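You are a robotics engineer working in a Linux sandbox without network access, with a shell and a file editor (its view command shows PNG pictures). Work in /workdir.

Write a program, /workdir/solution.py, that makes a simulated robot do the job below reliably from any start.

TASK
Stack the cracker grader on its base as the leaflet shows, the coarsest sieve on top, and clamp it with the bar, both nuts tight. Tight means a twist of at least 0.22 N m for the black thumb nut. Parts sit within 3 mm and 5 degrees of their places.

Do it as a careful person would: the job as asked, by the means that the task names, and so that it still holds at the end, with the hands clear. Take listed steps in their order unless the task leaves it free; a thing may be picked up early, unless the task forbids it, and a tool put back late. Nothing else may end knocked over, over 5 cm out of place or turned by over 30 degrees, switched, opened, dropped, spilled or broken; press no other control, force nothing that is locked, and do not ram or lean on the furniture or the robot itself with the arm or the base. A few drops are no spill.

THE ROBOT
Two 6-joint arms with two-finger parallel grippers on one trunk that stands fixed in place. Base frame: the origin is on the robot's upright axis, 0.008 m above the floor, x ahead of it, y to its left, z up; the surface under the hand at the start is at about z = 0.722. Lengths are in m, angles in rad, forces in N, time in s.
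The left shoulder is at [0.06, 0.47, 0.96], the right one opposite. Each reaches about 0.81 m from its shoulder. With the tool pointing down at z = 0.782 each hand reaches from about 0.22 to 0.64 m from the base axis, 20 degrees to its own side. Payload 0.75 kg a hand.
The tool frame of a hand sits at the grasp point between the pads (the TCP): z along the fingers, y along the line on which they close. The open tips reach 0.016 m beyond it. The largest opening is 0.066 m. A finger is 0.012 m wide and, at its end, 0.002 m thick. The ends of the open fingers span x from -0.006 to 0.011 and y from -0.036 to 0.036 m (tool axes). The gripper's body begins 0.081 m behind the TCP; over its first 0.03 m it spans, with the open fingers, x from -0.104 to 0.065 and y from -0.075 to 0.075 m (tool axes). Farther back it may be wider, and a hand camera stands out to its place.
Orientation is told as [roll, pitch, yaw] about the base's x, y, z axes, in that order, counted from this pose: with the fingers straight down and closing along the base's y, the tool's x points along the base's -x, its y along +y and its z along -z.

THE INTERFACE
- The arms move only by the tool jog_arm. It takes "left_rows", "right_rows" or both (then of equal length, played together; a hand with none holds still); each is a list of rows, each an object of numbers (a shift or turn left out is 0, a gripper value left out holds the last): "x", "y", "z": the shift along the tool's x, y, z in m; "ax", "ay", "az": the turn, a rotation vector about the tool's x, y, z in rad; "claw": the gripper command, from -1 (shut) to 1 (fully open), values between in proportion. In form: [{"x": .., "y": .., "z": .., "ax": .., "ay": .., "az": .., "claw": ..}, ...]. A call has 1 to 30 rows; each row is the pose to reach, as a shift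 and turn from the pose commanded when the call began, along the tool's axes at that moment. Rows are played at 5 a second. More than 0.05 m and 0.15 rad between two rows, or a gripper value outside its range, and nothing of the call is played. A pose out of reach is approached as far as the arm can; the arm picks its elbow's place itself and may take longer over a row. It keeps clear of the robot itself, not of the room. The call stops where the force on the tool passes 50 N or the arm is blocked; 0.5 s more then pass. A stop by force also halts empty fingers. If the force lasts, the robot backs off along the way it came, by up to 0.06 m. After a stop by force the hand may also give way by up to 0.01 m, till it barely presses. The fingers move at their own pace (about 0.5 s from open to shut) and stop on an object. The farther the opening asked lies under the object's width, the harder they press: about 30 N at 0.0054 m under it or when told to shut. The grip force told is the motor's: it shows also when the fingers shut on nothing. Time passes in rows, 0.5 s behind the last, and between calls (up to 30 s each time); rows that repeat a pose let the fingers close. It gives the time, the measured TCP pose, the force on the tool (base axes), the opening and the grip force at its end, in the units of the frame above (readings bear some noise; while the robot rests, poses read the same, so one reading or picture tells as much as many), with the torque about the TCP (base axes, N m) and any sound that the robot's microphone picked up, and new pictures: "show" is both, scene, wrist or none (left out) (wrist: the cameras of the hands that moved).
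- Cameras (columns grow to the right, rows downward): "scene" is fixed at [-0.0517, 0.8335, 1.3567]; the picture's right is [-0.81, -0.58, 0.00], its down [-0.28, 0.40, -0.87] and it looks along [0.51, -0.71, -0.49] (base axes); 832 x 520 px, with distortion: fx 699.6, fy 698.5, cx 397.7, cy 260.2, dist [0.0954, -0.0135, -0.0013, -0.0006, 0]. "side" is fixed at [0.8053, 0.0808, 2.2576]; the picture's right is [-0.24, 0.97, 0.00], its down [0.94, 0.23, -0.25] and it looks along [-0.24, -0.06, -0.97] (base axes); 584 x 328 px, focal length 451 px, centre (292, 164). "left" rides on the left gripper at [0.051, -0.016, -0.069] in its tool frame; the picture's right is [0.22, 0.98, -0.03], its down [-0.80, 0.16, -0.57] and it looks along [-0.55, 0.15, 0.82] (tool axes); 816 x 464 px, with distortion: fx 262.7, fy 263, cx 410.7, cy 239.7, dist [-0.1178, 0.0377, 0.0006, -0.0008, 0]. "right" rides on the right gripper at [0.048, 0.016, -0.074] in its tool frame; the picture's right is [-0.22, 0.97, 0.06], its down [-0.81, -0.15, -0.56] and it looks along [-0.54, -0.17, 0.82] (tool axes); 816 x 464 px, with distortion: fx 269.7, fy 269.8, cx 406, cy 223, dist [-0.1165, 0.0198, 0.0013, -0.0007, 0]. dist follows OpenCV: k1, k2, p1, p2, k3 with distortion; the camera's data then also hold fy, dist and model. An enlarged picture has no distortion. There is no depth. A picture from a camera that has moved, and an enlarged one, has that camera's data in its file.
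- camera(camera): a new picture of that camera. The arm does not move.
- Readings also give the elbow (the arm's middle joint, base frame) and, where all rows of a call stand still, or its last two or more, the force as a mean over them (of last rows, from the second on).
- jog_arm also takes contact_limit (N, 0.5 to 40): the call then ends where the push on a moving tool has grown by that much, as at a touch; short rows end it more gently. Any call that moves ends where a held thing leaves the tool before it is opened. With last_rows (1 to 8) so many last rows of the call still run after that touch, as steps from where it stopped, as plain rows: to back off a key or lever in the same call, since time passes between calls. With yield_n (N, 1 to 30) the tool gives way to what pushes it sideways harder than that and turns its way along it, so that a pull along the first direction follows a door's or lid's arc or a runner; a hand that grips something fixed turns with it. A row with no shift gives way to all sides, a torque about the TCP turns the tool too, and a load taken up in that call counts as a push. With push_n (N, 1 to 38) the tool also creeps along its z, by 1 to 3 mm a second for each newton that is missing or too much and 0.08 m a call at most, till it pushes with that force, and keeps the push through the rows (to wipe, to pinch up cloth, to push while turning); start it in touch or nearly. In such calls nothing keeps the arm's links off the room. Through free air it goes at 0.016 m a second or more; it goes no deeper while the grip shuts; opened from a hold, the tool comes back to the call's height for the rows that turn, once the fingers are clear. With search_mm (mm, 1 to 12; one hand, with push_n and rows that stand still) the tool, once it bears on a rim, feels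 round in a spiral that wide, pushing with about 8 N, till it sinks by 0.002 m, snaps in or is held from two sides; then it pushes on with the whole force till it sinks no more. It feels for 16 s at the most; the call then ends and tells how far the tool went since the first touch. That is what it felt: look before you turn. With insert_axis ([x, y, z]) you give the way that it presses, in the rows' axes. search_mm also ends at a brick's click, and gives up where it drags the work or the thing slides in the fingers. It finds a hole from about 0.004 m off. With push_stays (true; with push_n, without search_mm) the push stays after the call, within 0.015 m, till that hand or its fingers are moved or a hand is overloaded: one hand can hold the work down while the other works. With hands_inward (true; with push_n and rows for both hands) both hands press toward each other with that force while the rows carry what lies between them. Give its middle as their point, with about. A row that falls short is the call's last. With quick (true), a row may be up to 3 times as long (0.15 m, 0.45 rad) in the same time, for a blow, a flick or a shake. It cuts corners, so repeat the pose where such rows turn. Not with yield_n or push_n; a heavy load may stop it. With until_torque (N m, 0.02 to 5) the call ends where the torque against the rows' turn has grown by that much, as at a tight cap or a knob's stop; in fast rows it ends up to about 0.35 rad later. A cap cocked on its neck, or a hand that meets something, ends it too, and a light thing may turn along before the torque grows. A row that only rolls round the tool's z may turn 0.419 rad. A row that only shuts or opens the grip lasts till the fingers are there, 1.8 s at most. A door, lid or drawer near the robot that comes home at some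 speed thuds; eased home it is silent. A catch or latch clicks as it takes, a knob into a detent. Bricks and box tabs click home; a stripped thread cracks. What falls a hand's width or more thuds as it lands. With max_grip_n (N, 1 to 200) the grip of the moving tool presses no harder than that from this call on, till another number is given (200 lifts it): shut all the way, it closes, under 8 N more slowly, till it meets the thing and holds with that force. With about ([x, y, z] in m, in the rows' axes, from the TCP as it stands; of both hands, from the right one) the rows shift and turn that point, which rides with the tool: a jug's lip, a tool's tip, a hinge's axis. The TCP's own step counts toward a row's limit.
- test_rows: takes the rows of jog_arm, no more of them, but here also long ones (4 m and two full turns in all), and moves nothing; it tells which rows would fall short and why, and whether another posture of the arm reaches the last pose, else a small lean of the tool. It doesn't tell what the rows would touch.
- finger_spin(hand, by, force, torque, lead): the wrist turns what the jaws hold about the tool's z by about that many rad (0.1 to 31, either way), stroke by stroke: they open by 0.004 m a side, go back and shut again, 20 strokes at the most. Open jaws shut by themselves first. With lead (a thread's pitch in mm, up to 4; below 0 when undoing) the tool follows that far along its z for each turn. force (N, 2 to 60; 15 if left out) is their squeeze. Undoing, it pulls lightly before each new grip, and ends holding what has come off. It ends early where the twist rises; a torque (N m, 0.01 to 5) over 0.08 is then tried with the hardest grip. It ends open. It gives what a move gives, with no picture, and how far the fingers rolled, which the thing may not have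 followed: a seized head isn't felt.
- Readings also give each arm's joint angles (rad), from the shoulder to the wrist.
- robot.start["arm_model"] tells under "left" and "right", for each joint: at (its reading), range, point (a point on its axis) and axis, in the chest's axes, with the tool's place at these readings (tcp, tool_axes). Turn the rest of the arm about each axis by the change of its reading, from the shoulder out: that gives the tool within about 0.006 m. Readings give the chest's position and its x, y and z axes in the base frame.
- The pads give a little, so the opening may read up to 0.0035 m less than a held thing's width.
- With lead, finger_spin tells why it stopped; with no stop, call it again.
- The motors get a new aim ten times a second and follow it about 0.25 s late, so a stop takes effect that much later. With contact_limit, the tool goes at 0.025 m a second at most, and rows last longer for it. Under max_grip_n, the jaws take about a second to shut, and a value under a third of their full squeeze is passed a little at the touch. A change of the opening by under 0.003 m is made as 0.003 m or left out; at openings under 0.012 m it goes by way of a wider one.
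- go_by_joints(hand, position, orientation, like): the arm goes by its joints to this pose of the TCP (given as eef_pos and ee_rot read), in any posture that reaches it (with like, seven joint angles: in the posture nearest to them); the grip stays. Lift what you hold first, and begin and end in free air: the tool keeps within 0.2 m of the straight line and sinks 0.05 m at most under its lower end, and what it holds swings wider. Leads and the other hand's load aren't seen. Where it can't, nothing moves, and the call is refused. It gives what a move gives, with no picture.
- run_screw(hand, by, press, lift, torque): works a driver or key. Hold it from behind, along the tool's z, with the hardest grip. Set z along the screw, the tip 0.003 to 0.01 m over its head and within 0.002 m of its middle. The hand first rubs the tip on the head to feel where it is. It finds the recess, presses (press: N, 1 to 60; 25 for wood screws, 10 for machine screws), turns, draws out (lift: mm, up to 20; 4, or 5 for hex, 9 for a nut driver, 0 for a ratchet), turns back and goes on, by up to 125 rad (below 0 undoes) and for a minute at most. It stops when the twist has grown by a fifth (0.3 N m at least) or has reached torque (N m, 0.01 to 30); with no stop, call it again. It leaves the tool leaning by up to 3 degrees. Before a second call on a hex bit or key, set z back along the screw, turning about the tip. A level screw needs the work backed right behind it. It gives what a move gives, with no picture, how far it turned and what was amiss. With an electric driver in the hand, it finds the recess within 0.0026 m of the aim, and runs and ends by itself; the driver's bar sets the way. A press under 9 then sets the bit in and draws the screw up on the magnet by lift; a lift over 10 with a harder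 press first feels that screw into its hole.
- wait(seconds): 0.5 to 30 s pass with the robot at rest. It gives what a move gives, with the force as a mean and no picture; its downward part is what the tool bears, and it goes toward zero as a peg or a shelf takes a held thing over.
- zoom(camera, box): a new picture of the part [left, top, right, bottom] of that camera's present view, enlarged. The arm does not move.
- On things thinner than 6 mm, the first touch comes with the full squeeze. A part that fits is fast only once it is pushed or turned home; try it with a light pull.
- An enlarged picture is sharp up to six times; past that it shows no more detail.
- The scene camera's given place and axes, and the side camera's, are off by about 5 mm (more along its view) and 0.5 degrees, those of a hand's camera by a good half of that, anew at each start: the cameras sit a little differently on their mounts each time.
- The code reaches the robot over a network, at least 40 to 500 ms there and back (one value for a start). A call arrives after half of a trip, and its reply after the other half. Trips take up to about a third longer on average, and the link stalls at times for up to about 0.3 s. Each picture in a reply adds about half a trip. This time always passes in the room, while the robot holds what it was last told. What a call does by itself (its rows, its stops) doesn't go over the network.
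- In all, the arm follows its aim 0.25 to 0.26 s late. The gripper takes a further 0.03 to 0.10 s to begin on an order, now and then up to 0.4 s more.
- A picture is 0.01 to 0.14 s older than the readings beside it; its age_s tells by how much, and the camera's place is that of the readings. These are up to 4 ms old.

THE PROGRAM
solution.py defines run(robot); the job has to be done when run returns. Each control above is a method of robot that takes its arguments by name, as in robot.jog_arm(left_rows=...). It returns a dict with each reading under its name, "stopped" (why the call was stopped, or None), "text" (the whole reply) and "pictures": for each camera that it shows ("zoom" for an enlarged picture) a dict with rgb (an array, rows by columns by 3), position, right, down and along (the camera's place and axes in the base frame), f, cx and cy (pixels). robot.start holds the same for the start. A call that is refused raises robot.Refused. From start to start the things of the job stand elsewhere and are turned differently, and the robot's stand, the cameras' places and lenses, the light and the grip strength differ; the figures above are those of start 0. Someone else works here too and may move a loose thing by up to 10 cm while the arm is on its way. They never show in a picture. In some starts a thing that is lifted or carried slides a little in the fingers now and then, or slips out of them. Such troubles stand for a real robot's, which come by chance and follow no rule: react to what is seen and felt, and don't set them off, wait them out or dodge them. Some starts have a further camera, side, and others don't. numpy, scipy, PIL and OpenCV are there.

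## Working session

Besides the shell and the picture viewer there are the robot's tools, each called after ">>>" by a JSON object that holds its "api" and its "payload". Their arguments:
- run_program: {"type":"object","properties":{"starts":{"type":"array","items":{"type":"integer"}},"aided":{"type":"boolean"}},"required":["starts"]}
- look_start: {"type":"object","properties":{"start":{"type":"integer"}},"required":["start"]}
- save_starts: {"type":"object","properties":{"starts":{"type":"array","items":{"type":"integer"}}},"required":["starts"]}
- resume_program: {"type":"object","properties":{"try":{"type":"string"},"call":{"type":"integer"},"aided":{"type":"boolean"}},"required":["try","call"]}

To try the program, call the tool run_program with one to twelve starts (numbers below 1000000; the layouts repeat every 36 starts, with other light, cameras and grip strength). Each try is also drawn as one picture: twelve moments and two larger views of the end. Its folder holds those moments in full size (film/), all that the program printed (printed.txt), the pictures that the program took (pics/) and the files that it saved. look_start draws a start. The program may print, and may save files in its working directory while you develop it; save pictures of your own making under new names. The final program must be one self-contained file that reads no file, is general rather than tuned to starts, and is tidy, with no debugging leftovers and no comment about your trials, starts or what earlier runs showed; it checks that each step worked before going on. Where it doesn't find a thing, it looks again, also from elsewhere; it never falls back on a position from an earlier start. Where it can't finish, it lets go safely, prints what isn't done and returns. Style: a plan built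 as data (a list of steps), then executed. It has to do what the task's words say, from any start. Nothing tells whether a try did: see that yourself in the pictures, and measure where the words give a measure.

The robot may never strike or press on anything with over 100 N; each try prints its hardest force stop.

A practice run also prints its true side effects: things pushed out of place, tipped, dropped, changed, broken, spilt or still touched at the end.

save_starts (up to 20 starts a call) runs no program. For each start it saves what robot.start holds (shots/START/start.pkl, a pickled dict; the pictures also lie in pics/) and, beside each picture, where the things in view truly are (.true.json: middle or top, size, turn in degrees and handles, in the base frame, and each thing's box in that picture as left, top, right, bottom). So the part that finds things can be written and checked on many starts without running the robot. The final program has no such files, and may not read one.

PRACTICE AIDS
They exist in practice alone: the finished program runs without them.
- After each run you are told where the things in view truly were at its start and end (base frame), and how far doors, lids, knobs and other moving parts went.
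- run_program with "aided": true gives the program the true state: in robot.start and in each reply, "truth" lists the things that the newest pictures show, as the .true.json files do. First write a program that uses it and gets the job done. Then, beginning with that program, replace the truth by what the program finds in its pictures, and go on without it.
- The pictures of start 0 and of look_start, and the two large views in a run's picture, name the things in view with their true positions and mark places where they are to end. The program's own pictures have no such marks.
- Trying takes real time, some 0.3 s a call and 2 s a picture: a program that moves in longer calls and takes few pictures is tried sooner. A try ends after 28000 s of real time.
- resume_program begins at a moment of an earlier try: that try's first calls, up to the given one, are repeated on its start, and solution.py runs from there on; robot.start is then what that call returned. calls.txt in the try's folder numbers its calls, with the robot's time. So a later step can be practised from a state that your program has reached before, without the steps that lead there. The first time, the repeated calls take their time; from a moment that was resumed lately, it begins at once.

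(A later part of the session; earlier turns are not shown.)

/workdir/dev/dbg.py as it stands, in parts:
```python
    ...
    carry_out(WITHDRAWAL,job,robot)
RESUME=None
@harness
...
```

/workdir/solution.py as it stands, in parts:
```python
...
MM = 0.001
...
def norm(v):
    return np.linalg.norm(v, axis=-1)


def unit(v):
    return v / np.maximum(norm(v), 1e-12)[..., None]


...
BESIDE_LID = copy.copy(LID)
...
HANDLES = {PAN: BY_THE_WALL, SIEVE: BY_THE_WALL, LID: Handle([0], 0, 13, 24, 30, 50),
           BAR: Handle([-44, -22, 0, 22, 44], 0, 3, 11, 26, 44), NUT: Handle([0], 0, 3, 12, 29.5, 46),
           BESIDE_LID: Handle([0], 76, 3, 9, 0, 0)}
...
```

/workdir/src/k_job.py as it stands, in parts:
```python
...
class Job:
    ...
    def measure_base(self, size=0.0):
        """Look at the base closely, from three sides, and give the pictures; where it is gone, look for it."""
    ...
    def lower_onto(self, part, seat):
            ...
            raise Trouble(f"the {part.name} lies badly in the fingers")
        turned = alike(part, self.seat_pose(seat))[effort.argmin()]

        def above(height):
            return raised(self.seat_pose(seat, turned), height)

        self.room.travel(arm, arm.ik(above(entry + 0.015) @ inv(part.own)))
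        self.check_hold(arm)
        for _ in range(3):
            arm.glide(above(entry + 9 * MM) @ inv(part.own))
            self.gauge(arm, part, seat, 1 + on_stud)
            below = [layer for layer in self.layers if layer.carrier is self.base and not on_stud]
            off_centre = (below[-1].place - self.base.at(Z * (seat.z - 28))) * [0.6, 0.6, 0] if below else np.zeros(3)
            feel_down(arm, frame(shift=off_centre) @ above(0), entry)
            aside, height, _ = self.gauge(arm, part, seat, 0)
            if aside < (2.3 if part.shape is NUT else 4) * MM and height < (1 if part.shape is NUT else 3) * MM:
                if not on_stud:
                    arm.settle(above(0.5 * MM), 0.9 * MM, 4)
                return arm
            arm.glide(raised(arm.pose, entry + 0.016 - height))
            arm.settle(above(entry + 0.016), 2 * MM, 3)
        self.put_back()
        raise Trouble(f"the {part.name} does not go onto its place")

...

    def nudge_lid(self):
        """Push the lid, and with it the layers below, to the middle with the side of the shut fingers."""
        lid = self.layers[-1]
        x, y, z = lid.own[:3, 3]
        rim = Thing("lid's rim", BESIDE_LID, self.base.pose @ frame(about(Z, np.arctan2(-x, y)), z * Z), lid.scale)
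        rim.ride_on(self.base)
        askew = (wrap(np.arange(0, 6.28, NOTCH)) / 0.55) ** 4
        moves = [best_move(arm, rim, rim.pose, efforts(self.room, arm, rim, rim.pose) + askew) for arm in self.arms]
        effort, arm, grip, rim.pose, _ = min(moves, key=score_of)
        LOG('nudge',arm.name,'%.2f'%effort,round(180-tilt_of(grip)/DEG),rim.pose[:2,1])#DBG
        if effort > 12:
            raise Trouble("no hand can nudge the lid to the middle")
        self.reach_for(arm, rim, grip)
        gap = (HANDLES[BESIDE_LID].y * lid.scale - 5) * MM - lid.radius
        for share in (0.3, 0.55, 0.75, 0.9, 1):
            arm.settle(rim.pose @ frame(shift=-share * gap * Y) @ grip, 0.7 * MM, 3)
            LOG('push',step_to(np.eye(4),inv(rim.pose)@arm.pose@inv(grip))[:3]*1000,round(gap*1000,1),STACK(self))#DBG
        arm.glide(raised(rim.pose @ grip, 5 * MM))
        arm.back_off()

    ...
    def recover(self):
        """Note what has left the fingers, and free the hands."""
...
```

```bash
cd /workdir && cat src/b_arm.py src/j_wrench.py; sed -n 95,169p src/d_shapes.py
```

```text
# ---------------------------------------------------------------- the arms

# Corners of one finger: x, y beyond half of the opening, z (tool axes).
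FINGER = MM * np.array([(-3, 0, 16), (10, 0, 16), (-3, 3, 16), (10, 3, 16), (-19, 20, -25), (21, 20, -25),
                        (-28, 8, -48), (28, 8, -48), (-28, 25, -48), (28, 25, -48),
                        (-22, 8, -80), (22, 8, -80), (-22, 28, -80), (22, 28, -80)])
# Balls (x, y, z, radius) that fill one finger, and the rest of the hand.
FINGER_BALLS = MM * np.array([(-1, 1.5, 14, 2), (3.5, 1.5, 14, 2), (8, 1.5, 14, 2), (-1, 4.5, 7, 4), (8, 4.5, 7, 4),
                              (-4, 8, -3, 5.5), (8, 8, -3, 5.5), (-8, 11, -15, 7), (10, 11, -15, 7),
                              (-13, 14, -30, 9), (14, 14, -30, 9), (-18, 16, -48, 11), (18, 16, -48, 11),
                              (0, 16, -52, 11), (-11, 18, -68, 13), (11, 18, -68, 13)])
BODY_BALLS = MM * np.array([(x, y, -88, 17) for x in (-8, 8) for y in range(-64, 65, 16)]
                           + [(30, 0, -88, 20), (53, -10, -80, 19), (53, 10, -80, 19), (-14, 0, -118, 36),
                              (-55, 0, -128, 22), (-90, -10, -120, 27), (-90, 10, -120, 27),
                              (-14, 0, -160, 38), (0, 0, -200, 38)])
FINGERTIP = MM * np.array([3.5, 0, 16])
WIDEST = 0.066
FULL_SQUEEZE = 200
STIFFNESS = np.array([100, 230, 300, 80, 100, 18])


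class Arm:
    """One arm: kinematics, calibration, and motion that makes up for its joints' friction.

    Postures are six angles: waist, upper arm from upright, elbow bend, and the wrist's roll, pitch
    and roll. `read` is the posture that the motors tell; the true one lies `offset` from it.
    The fingers grip with `squeeze`, and the hand bears down with `press` (N).
    """

    def __init__(self, robot, name):
        start, model = robot.start, robot.start["arm_model"][name]
        self.robot, self.name = robot, name
        shoulder, elbow, wrist = np.array(model["point"])[[1, 3, 5]]
        self.shoulder, self.side = shoulder + start["chest position"], np.sign(shoulder[1])
        self.upper, self.fore, self.hand = norm(elbow - shoulder), norm(wrist - elbow), norm(model["tcp"] - wrist)
        crank = np.arccos((elbow - shoulder)[2] / self.upper) * np.sign((elbow - shoulder)[:2] @ (wrist - shoulder)[:2])
        self.limits = np.array(model["range"])[[0, 1, 3, 4, 5, 6]] + np.outer([0.1, 0.005, 0.1, 0.1, 0.1, 0.1], [1, -1])
        self.limits[1:3] += np.array([[1], [-1]]) * (crank - model["at"][1])
        self.limits[2, 0], self.limits[4, 0] = 0.38, 0.3
        self.offset, self.held, self.squeeze, self.press = np.zeros(6), None, FULL_SQUEEZE, 0
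        self.take(start)
        self.aim = self.read.copy()
        self.way, self.lag_change = np.zeros(6), np.zeros((2, 6))
        self.told_mount = inv(self.fk(self.read)) @ told_camera_pose(start["pictures"][name])
        self.mount = self.told_mount

    def fk(self, q, joints=False):
        q = np.asarray(q)
        waist = about(Z, q[..., 0])
        forearm = waist @ about(Y, q[..., 1] + q[..., 2])
        tool = forearm @ about(Z, q[..., 3]) @ about(Y, q[..., 4]) @ about(Z, q[..., 5])
        elbow = self.shoulder + self.upper * (waist @ about(Y, q[..., 1]))[..., 2]
        wrist = elbow + self.fore * forearm[..., 2]
        pose = frame(tool, wrist + self.hand * tool[..., 2])
        return (pose, elbow, wrist) if joints else pose

    def ik(self, pose):
        """The posture for a pose; beyond the arm's reach it is stretched out toward it."""
        d = pose[..., :3, 3] - self.hand * pose[..., :3, 2] - self.shoulder
        waist = np.arctan2(d[..., 1], d[..., 0])
        bend = np.arccos(np.clip((norm(d) ** 2 - self.upper ** 2 - self.fore ** 2) / (2 * self.upper * self.fore), -1, 1))
        lift = np.arctan2(norm(d[..., :2]), d[..., 2]) - np.arctan2(self.fore * np.sin(bend),
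                                                                    self.upper + self.fore * np.cos(bend))
        m = about(Y, -lift - bend) @ about(Z, -waist) @ pose[..., :3, :3]
        return np.stack([waist, lift, bend, np.arctan2(m[..., 1, 2], m[..., 0, 2]),
                         np.arccos(np.clip(m[..., 2, 2], -1, 1)), np.arctan2(m[..., 2, 1], -m[..., 2, 0])], -1)

    def slack(self, q):
        """How far a posture lies within the joints' limits."""
        read = q - self.offset
        return np.minimum(read - self.limits[:, 0], self.limits[:, 1] - read).min(-1)

    def jacobian(self, q, point=np.eye(4)):
        """How a frame that rides on the tool shifts and turns with each joint."""
        return step_to(self.fk(q) @ point, self.fk(q + 1e-5 * np.eye(6)) @ point).T / 1e-5

    def balls(self, q, opening):
        """Centres and radii of balls that fill the fingers, the hand and the forearm."""
        pose, elbow, wrist = self.fk(q, joints=True)
        finger = FINGER_BALLS + [0, opening / 2, 0, 0]
        local = np.vstack([finger, finger * [1, -1, 1, 1], BODY_BALLS])
        forearm = wrist[..., None, :] + np.linspace(0.12, 1, 8)[:, None] * (elbow - wrist)[..., None, :]
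        return np.concatenate([carry(pose, local[:, :3]), forearm], -2), np.r_[local[:, 3], np.full(8, 0.04)]

    @property
    def q(self):
        return self.read + self.offset

    @property
    def pose(self):
        return self.fk(self.q)

    def take(self, reply):
        turn = Rotation.from_euler("xyz", reply[self.name + "_ee_rot"]).as_matrix() @ FINGERS_DOWN
        self.read = self.ik(frame(turn, reply[self.name + "_eef_pos"]))
        self.opening = reply[self.name + "_grip_width"]
        self.reply = reply

    def hold(self, thing):
        """Note that the fingers hold this thing now, or nothing."""
        (thing or self.held).ride_on(thing and self)
        self.held = thing

    def aim_anew(self):
        """Command the present posture outright, so that the rows start from a known pose."""
        self.aim, self.way, self.press = self.read, np.zeros(6), 0
        aim = self.read + self.lag(self.read, 0)
        pose = self.fk(aim)
        angles = Rotation.from_matrix(pose[:3, :3] @ FINGERS_DOWN).as_euler("xyz")
        self.take(self.robot.go_by_joints(hand=self.name, position=pose[:3, 3].tolist(), orientation=angles.tolist(),
                                          like=list(self.reply[self.name + "_joint angles"])))
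        self.aim = aim

    def lag(self, q, way):
        """How far the aim has to lead each joint while it turns that way."""
        lever = 0.6 * np.sin(q[1]) + 0.4 * np.sin(q[1] + q[2])
        rising = np.array([0.002, 0.018 - 0.012 * lever, 0.007, -0.002, 0.003, 0.005]) + self.lag_change[0]
        falling = np.array([-0.002, -0.008 - 0.028 * lever, -0.007, -0.009, -0.005, -0.002]) + self.lag_change[1]
        return (rising + falling) / 2 + way * (rising - falling) / 2

    def send(self, aims, opening=None):
        """Play a list of aimed postures, each in as few rows as it needs."""
        aims = np.vstack([self.aim, aims])
        steps = step_to(self.fk(aims[:-1]), self.fk(aims[1:]))
        counts = np.maximum(norm(steps[:, :3]) / 0.045, norm(steps[:, 3:]) / 0.135).astype(int)
        aims = np.vstack([np.linspace(a, b, count + 2)[1:] for a, b, count in zip(aims, aims[1:], counts)])
        claw = {} if opening is None else {"claw": float(np.clip(2 * opening / WIDEST - 1, -1, 1))}
        for first in range(0, len(aims), 30):
            batch = np.array(aims[first:first + 30])
            steps = step_to(np.eye(4), inv(self.fk(self.aim)) @ self.fk(batch))
            rows = [dict(zip(("x", "y", "z", "ax", "ay", "az"), map(float, step)), **claw) for step in steps]
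            self.take(self.robot.jog_arm(max_grip_n=self.squeeze, **{self.name + "_rows": rows}))
            self.aim = batch[-1]
            fell_short = "out of reach" in self.reply["text"] or abs(self.aim - self.read).max() > 0.15
            if why := self.reply["stopped"] or fell_short and "it fell short":
                self.aim_anew()
                raise Trouble(f"the {self.name} arm stopped: {why}")

    def follow(self, postures, speed=1.0, learn=True, opening=None):
        """Go through true postures; `learn` when the way ends in free air, where the lag can be told."""
        corners = np.vstack([self.q, postures]) - self.offset
        fine = np.vstack([np.linspace(a, b, 12)[1:] for a, b in zip(corners, corners[1:])])
        fine = np.vstack([corners[0], fine])
        steps = step_to(self.fk(fine[:-1]), self.fk(fine[1:]))
        pace = np.max([norm(steps[:, :3]) / 0.026, norm(steps[:, 3:]) / 0.08, abs(np.diff(fine, axis=0)).max(1) / 0.1], 0)
        clock = np.r_[0, np.cumsum(pace / np.repeat(speed * np.ones(len(corners) - 1), 11) + 1e-9)]
        phase = np.linspace(0, 1, int(clock[-1]) + 2)[1:]
        ticks = clock[-1] * (phase - 0.35 * np.sin(2 * np.pi * phase) / (2 * np.pi))
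        aims, last, run = [self.aim] * (opening is not None), corners[0], np.zeros(6)
        for q in np.array([np.interp(ticks, clock, column) for column in fine.T]).T:
            way = np.where(abs(q - last) > 3e-4, np.sign(q - last), self.way)
            run = np.where(way == self.way, run, 0) + abs(q - last)
            self.way, last = way, q
            aims.append(q + self.lag(q, way) - self.press * self.jacobian(q)[2] / STIFFNESS)
        self.send(aims + aims[-1:] * (opening is None), opening)
        if learn:
            self.learn(run > 0.01)

    def learn(self, moved):
        """Correct the lag of the joints that have just moved from where they came to rest."""
        miss = np.clip(self.aim - self.read - self.lag(self.read, self.way), -0.01, 0.01) * moved
        self.lag_change += miss * np.where(np.array([[1], [-1]]) == self.way, 0.7, 0.5)
        self.lag_change = np.clip(self.lag_change, -0.03, 0.03)

    def glide(self, goal, speed=0.3, learn=True):
        """Take the tool to a pose in a straight line."""
        path = self.ik(nudged(self.pose, np.linspace(0, 1, 7)[1:, None] * step_to(self.pose, goal)))
        jump = abs(np.diff(np.vstack([self.q, path]), axis=0)).max()
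        if self.slack(path).min() < min(self.slack(self.q), 0) - 0.1 or jump > 1:
            raise Trouble(f"the {self.name} arm cannot reach")
        self.follow(path, speed, learn)

    def back_off(self):
        """Draw the tool away upward, or more along its own axis where the arm is too stretched for that."""
        goals = frame(shift=0.03 * unit(np.linspace(Z, -self.pose[:3, 2], 4))) @ self.pose
        self.glide(goals[np.minimum(self.slack(self.ik(goals)), 0).argmax()])

    def settle(self, goal, within, tries):
        """Bring the tool, or the thing that it holds, onto `goal` by small corrections; gives how far off it stays."""
        point, span = (self.held.own, max(0.7 * self.held.radius, 0.03)) if self.held else (np.eye(4), 0.03)
        weight = np.array([1, 1, 0.6, span, span, 0.01 if self.held and self.held.shape.round else span])
        for _ in range(tries):
            miss = step_to(self.pose @ point, goal) * weight
            if norm(miss) < within:
                break
            jacobian = self.jacobian(self.q, point) * weight[:, None]
            options = []
            for used in grid(*[(0, 1)] * 6)[1:]:
                change = np.linalg.lstsq(jacobian * used, miss, rcond=None)[0] * used
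                reverses = (change * self.way < 0) @ np.array([0.3, 1.5, 0.6, 0.3, 0.4, 0.1])
                options.append((norm(miss - jacobian @ change) + (0.03 * used.sum() + 0.3 * reverses) * within, change))
            change = min(options, key=score_of)[1]
            way = np.where(change != 0, np.sign(change), self.way)
            across = np.maximum(way * (self.read + self.lag(self.read, way) - self.aim), 0) * way * (change != 0)
            before, self.way = self.read, way
            a0=self.aim#DBG
            self.send([self.aim + 0.85 * change + 0.7 * across])
            NOTE(self.name,before,a0,self.aim,self.read,change,self.lag(before,way),step_to(goal,self.pose@point))#DBG
            self.learn((self.read - before) * way > 0.0025)
        return norm(step_to(self.pose @ point, goal) * weight)

    def open_to(self, opening):
        self.send([self.aim], opening)

    def ease(self):
        """Stop pressing on whatever the tool touches."""
        self.way, self.press = np.zeros(6), 0
        self.send([self.read + self.lag(self.read, 0)])


def told_camera_pose(picture):
    u, _, v = np.linalg.svd(np.array([picture["right"], picture["down"], picture["along"]], float).T)
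    return frame(u @ v, picture["position"])
# ---------------------------------------------------------------- turning a nut

NUT_ON_STUD, NUT_ON_BAR, PITCH = 204.3, 196.0, 1.25
TIGHT, TWIST_AIMED_AT = 0.22, 0.38
LIGHT_SQUEEZE, STEADYING_PRESS = 12, 10


class Wrench:
    """A hand around a nut that rides on the base. It turns the nut in strokes about the stud, so it may lean.

    `turn_left` is how far the nut has still to turn to reach the bar, if it has followed every stroke.
    `drift` is how far the hand has been found to stray for each rad of a stroke.
    """

    def __init__(self, room, arm, nut, grip):
        self.room, self.arm, self.nut, self.grip = room, arm, nut, grip
        self.turn_left = (nut.own[2, 3] / nut.scale / MM - NUT_ON_BAR) / PITCH * 2 * np.pi
        self.loose = (HANDLES[NUT].width * nut.scale + 10) * MM
        self.angle, self.strokes, self.look_after, self.drift = 0, 0, 3, np.zeros(3)
        self.sweep = self.free_sweep()
        LOG('wrench',arm.name,'sweep',round(self.sweep/DEG),'lean',round(180-tilt_of(arm.pose)/DEG),'left %.1f'%self.turn_left)#DBG

    def free_sweep(self):
        sweep = sweeps(self.room, self.arm, self.nut, self.nut.pose, self.grip[None])[0, 0]
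        if sweep < 1.5 * NOTCH:
            raise Trouble(f"the {self.arm.name} hand has no room to turn the nut")
        return sweep

    def swing(self, angle, opening, speed):
        """Set the fingers and go round to an angle; gives the torque about the stud that holds the hand back."""
        arm, nut = self.arm, self.nut
        if opening and arm.press:
            arm.ease()
        nut.own[2, 3] = (NUT_ON_BAR + max(self.turn_left, 0) / (2 * np.pi) * PITCH) * nut.scale * MM
        angles = np.linspace(self.angle, angle, int(abs(angle - self.angle) / 0.12) + 2)[1:]
        tools = frame(shift=-np.outer(angles, self.drift)) @ nut.pose @ frame(about(-Z, angles)) @ self.grip
        arm.follow(arm.ik(tools), speed, opening > 0, opening)
        self.angle = angle
        force, torque = (arm.reply[arm.name + key] for key in ("_force", "_torque"))
        LOG('swing %.2f left %.1f open %.1f T %.2f'%(angle,self.turn_left,arm.opening*1000,torque[2] + np.cross(arm.pose[:3, 3] - nut.place, force)[2]),step_to(nut.pose,arm.pose@inv(self.grip))[:3]*1000,'Fz',force[2],TRUE(nut),TRUE(nut.carrier))#DBG
        return torque[2] + np.cross(arm.pose[:3, 3] - nut.place, force)[2]

    def go_back(self):
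        """Go back for a new grip; now and then see whether the strokes have made the base creep, and steer against that."""
        self.swing(0, self.loose, 1.6)
        self.strokes += 1
        if self.strokes < self.look_after:
            return
        before, view = self.nut.place, self.room.photo(self.arm, surroundings(self.nut))
        if not recognise(self.nut.carrier, doubt_of(2 * MM, turn=0.01), [view], self.room.things):
            raise Trouble("the nut is not where it was")
        creep = self.nut.place - before
        self.look_after = 3 if norm(creep) > 0.7 * MM else 6
        if self.look_after == 3:
            self.drift = np.clip(self.drift * self.sweep + 1.5 * creep / self.strokes, -3 * MM, 3 * MM) / self.sweep
            self.sweep = self.free_sweep()
            LOG('creep',creep*1000,'drift',self.drift*self.sweep*1000,'sweep',round(self.sweep/DEG))#DBG
        self.strokes = 0

    def stroke(self, by, speed, squeeze=FULL_SQUEEZE, press=0):
        """Turn the nut by that much at the most; gives the torque at the end."""
        if self.angle > self.sweep - 0.12:
            self.go_back()
        by = min(by, self.sweep - self.angle)
        self.turn_left -= by
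        self.arm.squeeze, self.arm.press = squeeze, press
        try:
            torque = self.swing(self.angle + by, 0, speed)
        finally:
            self.arm.squeeze = FULL_SQUEEZE
        if not has_in_fingers(self.arm, self.nut):
            raise Trouble("the fingers have lost the nut")
        return torque

    def run_down(self, until_left):
        """Turn in long strokes, so lightly that the fingers would slip before the base follows, while the nut runs freely."""
        torques = []
        while self.turn_left > until_left + 0.1:
            torques.append(self.stroke(self.turn_left - until_left, 1.3, LIGHT_SQUEEZE))
            if torques[-1] > np.median(torques) + 0.15 and torques[-1] > self.idle_torque() + 0.2:
                break

    def idle_torque(self):
        """What the end of the last stroke takes with open fingers."""
        angle = self.angle
        self.swing(max(angle - 0.25, 0), self.loose, 1)
        return self.swing(angle, self.loose, 1)

    def tighten(self):
        """Turn on in short strokes until the nut is tight, bearing down so that the base stays put; gives the twist."""
        torques, twists, until_left = [], [], min(self.turn_left, 0) - 3
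        while twists or self.turn_left > until_left:
            lacking = max(TWIST_AIMED_AT - max(twists, default=0), -0.1)
            torques.append(self.stroke(0.11 + 0.3 * lacking, 1, press=STEADYING_PRESS))
            if twists or len(torques) < 2 or torques[-1] > np.median(torques) + 0.13:
                twist = torques[-1] - self.idle_torque()
                LOG('twist %.2f'%twist)#DBG
                twists = twists + [twist] if twist > 0.18 else []
            if len(twists) > 3 or len(twists) > 1 and np.mean(twists[-2:]) > TWIST_AIMED_AT - 0.05:
                break
        return max(twists, default=0)

    def let_go(self):
        """Go back to where the hand came down, and up from there."""
        self.swing(0, self.loose, 1.6)
        self.arm.back_off()
LID = Shape(tubes=[(0, 0, 58.6, 0, 7), (0, 0, 62.5, 7, 9), (0, 0, 15, 9, 24.9)],
            circles=[(0, 62.65, 7), (0, 62.35, 8.8), (0, 14.9, 9.7), (0, 14.9, 24.8)], sides=[(0, 14.9, 10, 25)], face=9,
            swatches=[(7, 25), (50, 9.5)])
BESIDE_LID = copy.copy(LID)
BAR = Shape(boxes=[(99.8, 12.9, 0, 12)], circles=on_posts((4.8, 12)), rectangles=[(99.8, 12.8, 12), (99.8, 12.9, 0.1)],
            face=12)
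NUT = Shape(tubes=[(0, 4.3, 14.7, 3, 13), (0, 4.3, 9, 0, 3)], sides=[(0, 14.8, 3, 13)],
            circles=[(0, 9.1, 0), (0, 14.7, 3), (0, 14.7, 13), (0, 4.3, 13)], face=12, swatches=[(9, 13), (30, 0)])


class Thing:
    """A part of the grader and where it is believed to be. It may ride on a carrier, a hand or the base;
    `own` is its pose in the carrier's frame."""

    def __init__(self, name, shape, pose=None, scale=1.0, colour="pale"):
        self.name, self.shape, self.own, self.scale, self.colour, self.carrier = name, shape, pose, scale, colour, None

    @property
    def pose(self):
        return self.own if self.carrier is None else self.carrier.pose @ self.own

    @pose.setter
    def pose(self, pose):
        self.own = pose if self.carrier is None else inv(self.carrier.pose) @ pose

    def ride_on(self, carrier):
        self.carrier, self.pose = carrier, self.pose

    @property
    def place(self):
        return self.pose[:3, 3]

    @property
    def height(self):
        return self.shape.height * self.scale

    @property
    def radius(self):
        return self.shape.radius * self.scale

    @property
    def outline(self):
        return self.edges(self.place + X)[0]

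    def local(self, points):
        return (points - self.place) @ self.pose[:3, :3] / self.scale

    def at(self, points):
        """Points of the nominal shape, in mm, in the base frame."""
        return carry(self.pose, np.asarray(points) * MM * self.scale)

    def edges(self, eye):
        points, directions = self.shape.edges(self.local(eye))
        return self.at(points / MM), directions @ self.pose[:3, :3].T

    def distance(self, points):
        return self.shape.distance(self.local(points)) * self.scale


def surroundings(part):
    """Points on a part and, if it is small, around it."""
    return np.vstack([part.outline, part.at(grid((-25, 25), (-25, 25), [5]))])


def hidden_by(things, balls, eye, points, own=None):
    """Which points the things, or the balls of the arms, hide from the eye."""
    hidden = np.zeros(len(points), bool)
    for thing in things:
        ends = points if thing is own else points + 4 * MM * unit(eye - points)
        hidden |= thing.shape.hides(thing.local(eye), thing.local(ends), (-0.3 if thing is own else 0.5) * MM)
    for centres, radii in balls:
        lines = unit(points - eye)
        along = np.clip(lines @ (centres - eye).T, 0, norm(points - eye)[:, None] - 3 * MM)
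        hidden |= (norm(eye + along[..., None] * lines[:, None] - centres) < 1.15 * radii + MM).any(1)
    return hidden
```

```bash
cd /workdir && python3 - <<'E'
import re
p='src/k_job.py'; s=open(p).read()
s=s.replace('''    def nudge_lid(self):
        """Push the lid, and with it the layers below, to the middle with the side of the shut fingers."""''','''    def nudge_lid(self, give):
        """Push the lid, and with it the layers below, to the middle with the side of the shut fingers,
        which are taken to give way by `give`."""''')
s=s.replace("gap = (HANDLES[BESIDE_LID].y * lid.scale - 5) * MM - lid.radius","gap = (HANDLES[BESIDE_LID].y * lid.scale - 5) * MM - lid.radius + give")
s=s.replace('''        for _ in range(3):
            if norm(self.layers[-1].own[:2, 3]) > 2 * MM:
                try:
                    self.nudge_lid()
                except Trouble:
                    self.recover()
                self.measure_base()
''','''        lid, give = self.layers[-1], 2 * MM
        for _ in range(3):
            if norm(lid.own[:2, 3]) > 2 * MM:
                side = unit(lid.own[:2, 3])
                try:
                    self.nudge_lid(give)
                except Trouble:
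                    self.recover()
                self.measure_base()
                give += 0.6 * lid.own[:2, 3] @ side
''')
open(p,'w').write(s)
E
dev/mk; sed -i "s/^RESUME=None/RESUME=('028_start855',15,838)/" solution.py; grep -n "^RESUME" solution.py
```

```text
2024:RESUME=('028_start855',15,838)
```

>>> {"api": "resume_program", "payload": {"try": "028_start855", "call": 838, "aided": true}}

```text
start 855: the program ran to its end; ended at 1601 s after 55 calls; force stops 0; side effects: none; picture: runs/030_start855/film.png
truly, at the start (base frame, m): grader base middle [0.543, 0.004, 0.818], turned -40.0 degrees; crumb pan middle [0.642, 0.365, 0.747], turned 63.0 degrees; fine sieve middle [0.49, 0.224, 0.747], turned 170.0 degrees; medium sieve middle [0.586, -0.395, 0.747], turned -128.0 degrees; coarse sieve middle [0.444, 0.385, 0.747], turned 81.0 degrees; grader lid middle [0.551, -0.18, 0.743], turned -5.0 degrees; clamp bar middle [0.364, -0.263, 0.737], turned 85.0 degrees; black thumb nut middle [0.44, -0.155, 0.737], turned 157.0 degrees; black thumb nut middle [0.423, -0.357, 0.737], turned -180.0 degrees; grader parts board middle [0.513, 0.307, 0.727], turned -88.0 degrees; grader parts board middle [0.493, -0.277, 0.727], turned -90.0 degrees
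truly, at the end (base frame, m): grader base middle [0.54, 0.0, 0.818], turned -43.0 degrees; crumb pan middle [0.541, 0.0, 0.781], turned 4.0 degrees; fine sieve middle [0.54, 0.001, 0.807], turned 64.0 degrees; medium sieve middle [0.54, 0.002, 0.833], turned -57.0 degrees; coarse sieve middle [0.54, 0.002, 0.859], turned 149.0 degrees; grader lid middle [0.541, 0.002, 0.881], turned 52.0 degrees; clamp bar middle [0.54, 0.001, 0.899], turned -43.0 degrees; black thumb nut middle [0.483, 0.053, 0.911], turned -84.0 degrees; black thumb nut middle [0.597, -0.053, 0.911], turned 110.0 degrees; brown mailer left inner wall middle [0.328, -0.61, 0.724], turned to 0.0 degrees (shut 90.0, open 0.0); brown mailer left wall top middle [0.347, -0.633, 0.724], turned to 0.0 degrees (shut 90.0, open 0.0); brown mailer left back ear middle [0.435, -0.604, 0.724], turned to 0.0 degrees (shut 90.0, open 0.0); brown mailer left outer wall middle [0.366, -0.656, 0.724], turned to 0.0 degrees (shut 90.0, open 0.0); brown mailer left lid wing middle [0.514, -0.559, 0.724], turned to 0.0 degrees (shut 90.0, open 0.0); brown mailer left front ear middle [0.301, -0.713, 0.724], turned to -0.0 degrees (shut 90.0, open 0.0); grader parts board middle [0.513, 0.307, 0.727], turned -88.0 degrees
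truly, parts that move: brown mailer left inner wall turns from 90 (shut) to 0 (open) degrees: 0 at the start, 0 to 0 on the way, 0 at the end; brown mailer left wall top turns from 90 (shut) to 0 (open) degrees: 0 at the start, 0 to 0 on the way, 0 at the end; brown mailer left back ear turns from 90 (shut) to 0 (open) degrees: 0 at the start, 0 to 0 on the way, 0 at the end; brown mailer left outer wall turns from 90 (shut) to 0 (open) degrees: 0 at the start, 0 to 0 on the way, 0 at the end; brown mailer left lid wing turns from 90 (shut) to 0 (open) degrees: 0 at the start, 0 to 0 on the way, 0 at the end; brown mailer left front ear turns from 90 (shut) to 0 (open) degrees: -0 at the start, -0 to -0 on the way, -0 at the end
```

```bash
cd /workdir && dev/lg 030 | cut -c1-260 | tail -50; sed -n 1,200p dev/dbg.py | head -120
```

```text
 848 1518 rec base 3 [0. -2.7 -0.3 0.5 0.1 -39.7] out 0.31 match 0.95 pale
 848 1518 base [548.7 -0.6 727.5] [-0.52 0.1 ] 137.1 0.9258 T(540 0 818 y-43 t0 s0.926) p(0.1 1.2|1 0) f(-0.1 1.4|0 1) m(-0.7 2.0|0 2) c(-1.1 2.0|-1 2) l(-1.9 1.9|-2 2) b(-0.1 0.8|0 1)
 852 1524 gauge nut 0.95 base [-0.01 -0.27 0.02 0.47] miss [-0.2 0.1 -0. 1.4 3.5] TM(-0 0 0.8 t0)
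STEP 15 see that the layers stand in line 852 1524 cpu 6
 852 1524 nudge right 2.07 30 [-0.9 0.43]
 857 1542 rec base 1 [0.2 0.6 -0.2 0. -0. -1. ] out 0.42 match 0.87 pale
 861 1546 rec base 1 [-0.06 -0.3 0.47 -0. -0. -0.9 ] out 0.39 match 0.91 pale
 864 1548 around lid's rim [-0.3 0.5 -1. -2. 17.1 2.7]
 867 1551 push [-1.2 -3.7 -1. ] 9.5 p(0.1 1.4|1 0) f(-0.1 1.6|0 1) m(-0.7 2.2|0 2) c(-1.1 1.6|-1 2) l(-2.2 2.3|-2 2) b(0.1 1.0|0 1)
 870 1553 push [1.5 -6.5 1.8] 9.5 p(0.1 1.4|1 0) f(-0.1 1.6|0 1) m(-0.7 2.2|0 2) c(-1.1 1.6|-1 2) l(-2.2 2.3|-2 2) b(0.1 1.0|0 1)
 873 1556 push [-0.9 -7.9 0.5] 9.5 p(0.1 1.4|1 0) f(-0.1 1.6|0 1) m(-0.7 2.2|0 2) c(-1.1 1.6|-1 2) l(-2.2 2.3|-2 2) b(0.1 1.0|0 1)
 876 1558 push [-0.4 -8.8 -2.2] 9.5 p(0.1 1.4|1 0) f(-0.1 1.6|0 1) m(-0.7 2.2|0 2) c(-1.1 1.6|0 2) l(-2.2 2.3|0 2) b(0.1 1.0|0 1)
 879 1560 push [0.7 -9.7 0.2] 9.5 p(0.1 1.4|1 0) f(-0.1 1.6|0 1) m(-0.7 2.2|0 2) c(-1.1 1.6|0 2) l(-2.2 2.3|1 2) b(0.1 1.0|0 1)
 889 1590 rec base 3 [-0. -0.1 0.1 -0.4 0.4 1.5] out 0.32 match 0.94 pale
 889 1590 base [548.8 -0.7 727.8] [-0.5 0.12] 137.1 0.9258 T(540 0 818 y-43 t0 s0.926) p(0.1 1.2|1 0) f(-0.1 1.5|0 1) m(-0.6 2.1|0 2) c(-0.3 2.0|0 2) l(0.0 1.8|1 2) b(-0.1 0.9|0 1)
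DONE 889 1590
real time 86.34119868278503 cpu 10.498608253
893 1600.8 s jog_arm
_R=[None]; _DN=[0]
def LOG(*a):
    r=_R[0]; s=' '.join(np.array2string(x,precision=1,separator=' ',sign='-') if isinstance(x,np.ndarray) and abs(x).max()>1.001 else str(x) for x in a)
    print(' ',r.n if r else 0,round(r.last['time']) if r else 0,' '.join(s.split()).replace('[ ','['))
def TRUE(t):
    r=_R[0]
    if not r or not r.truth: return ''
    key={'base':'grader base'}.get(t.name,t.name); c=[x for x in r.truth if key in x['name'] and 'yaw' in x]
    if not c: return 'T?'
    x=min(c,key=lambda x:norm(np.array(x['centre'])-t.place)); return 'T(%d %d %d y%d t%d%s)'%(*np.round(np.array(x['centre'])*1000),x['yaw'],x['tilt'],' s%.3f'%(sum(x['size'])/.556) if t.name=='base' else '')
def DRAW(views,movers,things):
    if len(views)>4: return
    _DN[0]+=1; ims=[cv2.resize(draw(v,movers,things),(816,460)) for v in views]
    cv2.imwrite(f'd{_R[0].n:04d}_{_DN[0]:03d}.jpg',np.hstack(ims),[1,85])
def _steps(job,robot,first):
    for i in range(first,len(PLAN)):
        print('STEP',i,PLAN[i].words,robot.n,round(robot.last['time']),'cpu',round(_time.process_time()))
        if i>=3:
            sv=job.survey; job.survey=[]; save(job,f'step{i}.pkl'); job.survey=sv
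        if not carry_out(PLAN[i],job,robot): print('GAVE UP'); break
    else: print('DONE',robot.n,round(robot.last['time']))
    carry_out(WITHDRAWAL,job,robot)
RESUME=None
@harness
def run(robot):
    if RESUME:
        d=f'/workdir/runs/{RESUME[0]}/'; _R[0]=robot=Recorder(robot,_pk.load(open(d+'rec.pkl','rb'))); robot.n=RESUME[2]
        import os
        late=not os.path.exists(d+f'step{RESUME[1]}.pkl'); job=restore(d+f'step{RESUME[1]-late}.pkl',robot); job.__dict__.setdefault('grips_used',[])
        if late:
            for a in job.arms: a.take(robot._r.wait(seconds=.5)); a.aim_anew()
            job.nut_for[-POST].own[2,3]=NUT_ON_BAR*MM*job.base.scale; job.nut_gap(-POST)
        _steps(job,robot,RESUME[1])
    else:
        _R[0]=robot=Recorder(robot); _steps(Job(robot),robot,0)
def NOTE(*a):
    with open('notes.pkl','ab') as f: _pk.dump((_R[0].n,)+a,f)
def _true(t):
    r=_R[0]; key={'base':'grader base'}.get(t.name,t.name); c=[x for x in r.truth or [] if key in x['name'] and 'yaw' in x and 'mailer' not in x['name']]
    return min(c,key=lambda x:norm(np.array(x['centre'])-t.place)) if c else None
def MISS(part,base,seat):
    p,b=_true(part),_true(base)
    if not(p and b): return ''
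    s=sum(b['size'])/.556; h=heading(np.array(b['yaw']*DEG)); h=h*np.sign(h@base.pose[:3,0])
    return 'TM(%.0f %.0f %.1f t%d)'%(*((np.array(p['centre'])-b['centre'])*1000-h*seat.x*s-Z*(seat.z+part.shape.height*500-103)*s),p['tilt'])
def STACK(job):
    b=_true(job.base); o=''
    for t in job.layers+[job.bar]:
        if t.carrier is job.base:
            p=_true(t); o+=' %s(%.1f %.1f'%(t.name[0],*(job.base.pose[:2,:2]@t.own[:2,3]*1000))+('|%.0f %.0f)'%tuple((np.array(p['centre'])-b['centre'])[:2]*1000) if p and b else ')')
    return o
```

```bash
cd /workdir && dev/mk && grep -n "^RESUME" solution.py
```

```text
2024:RESUME=None
```

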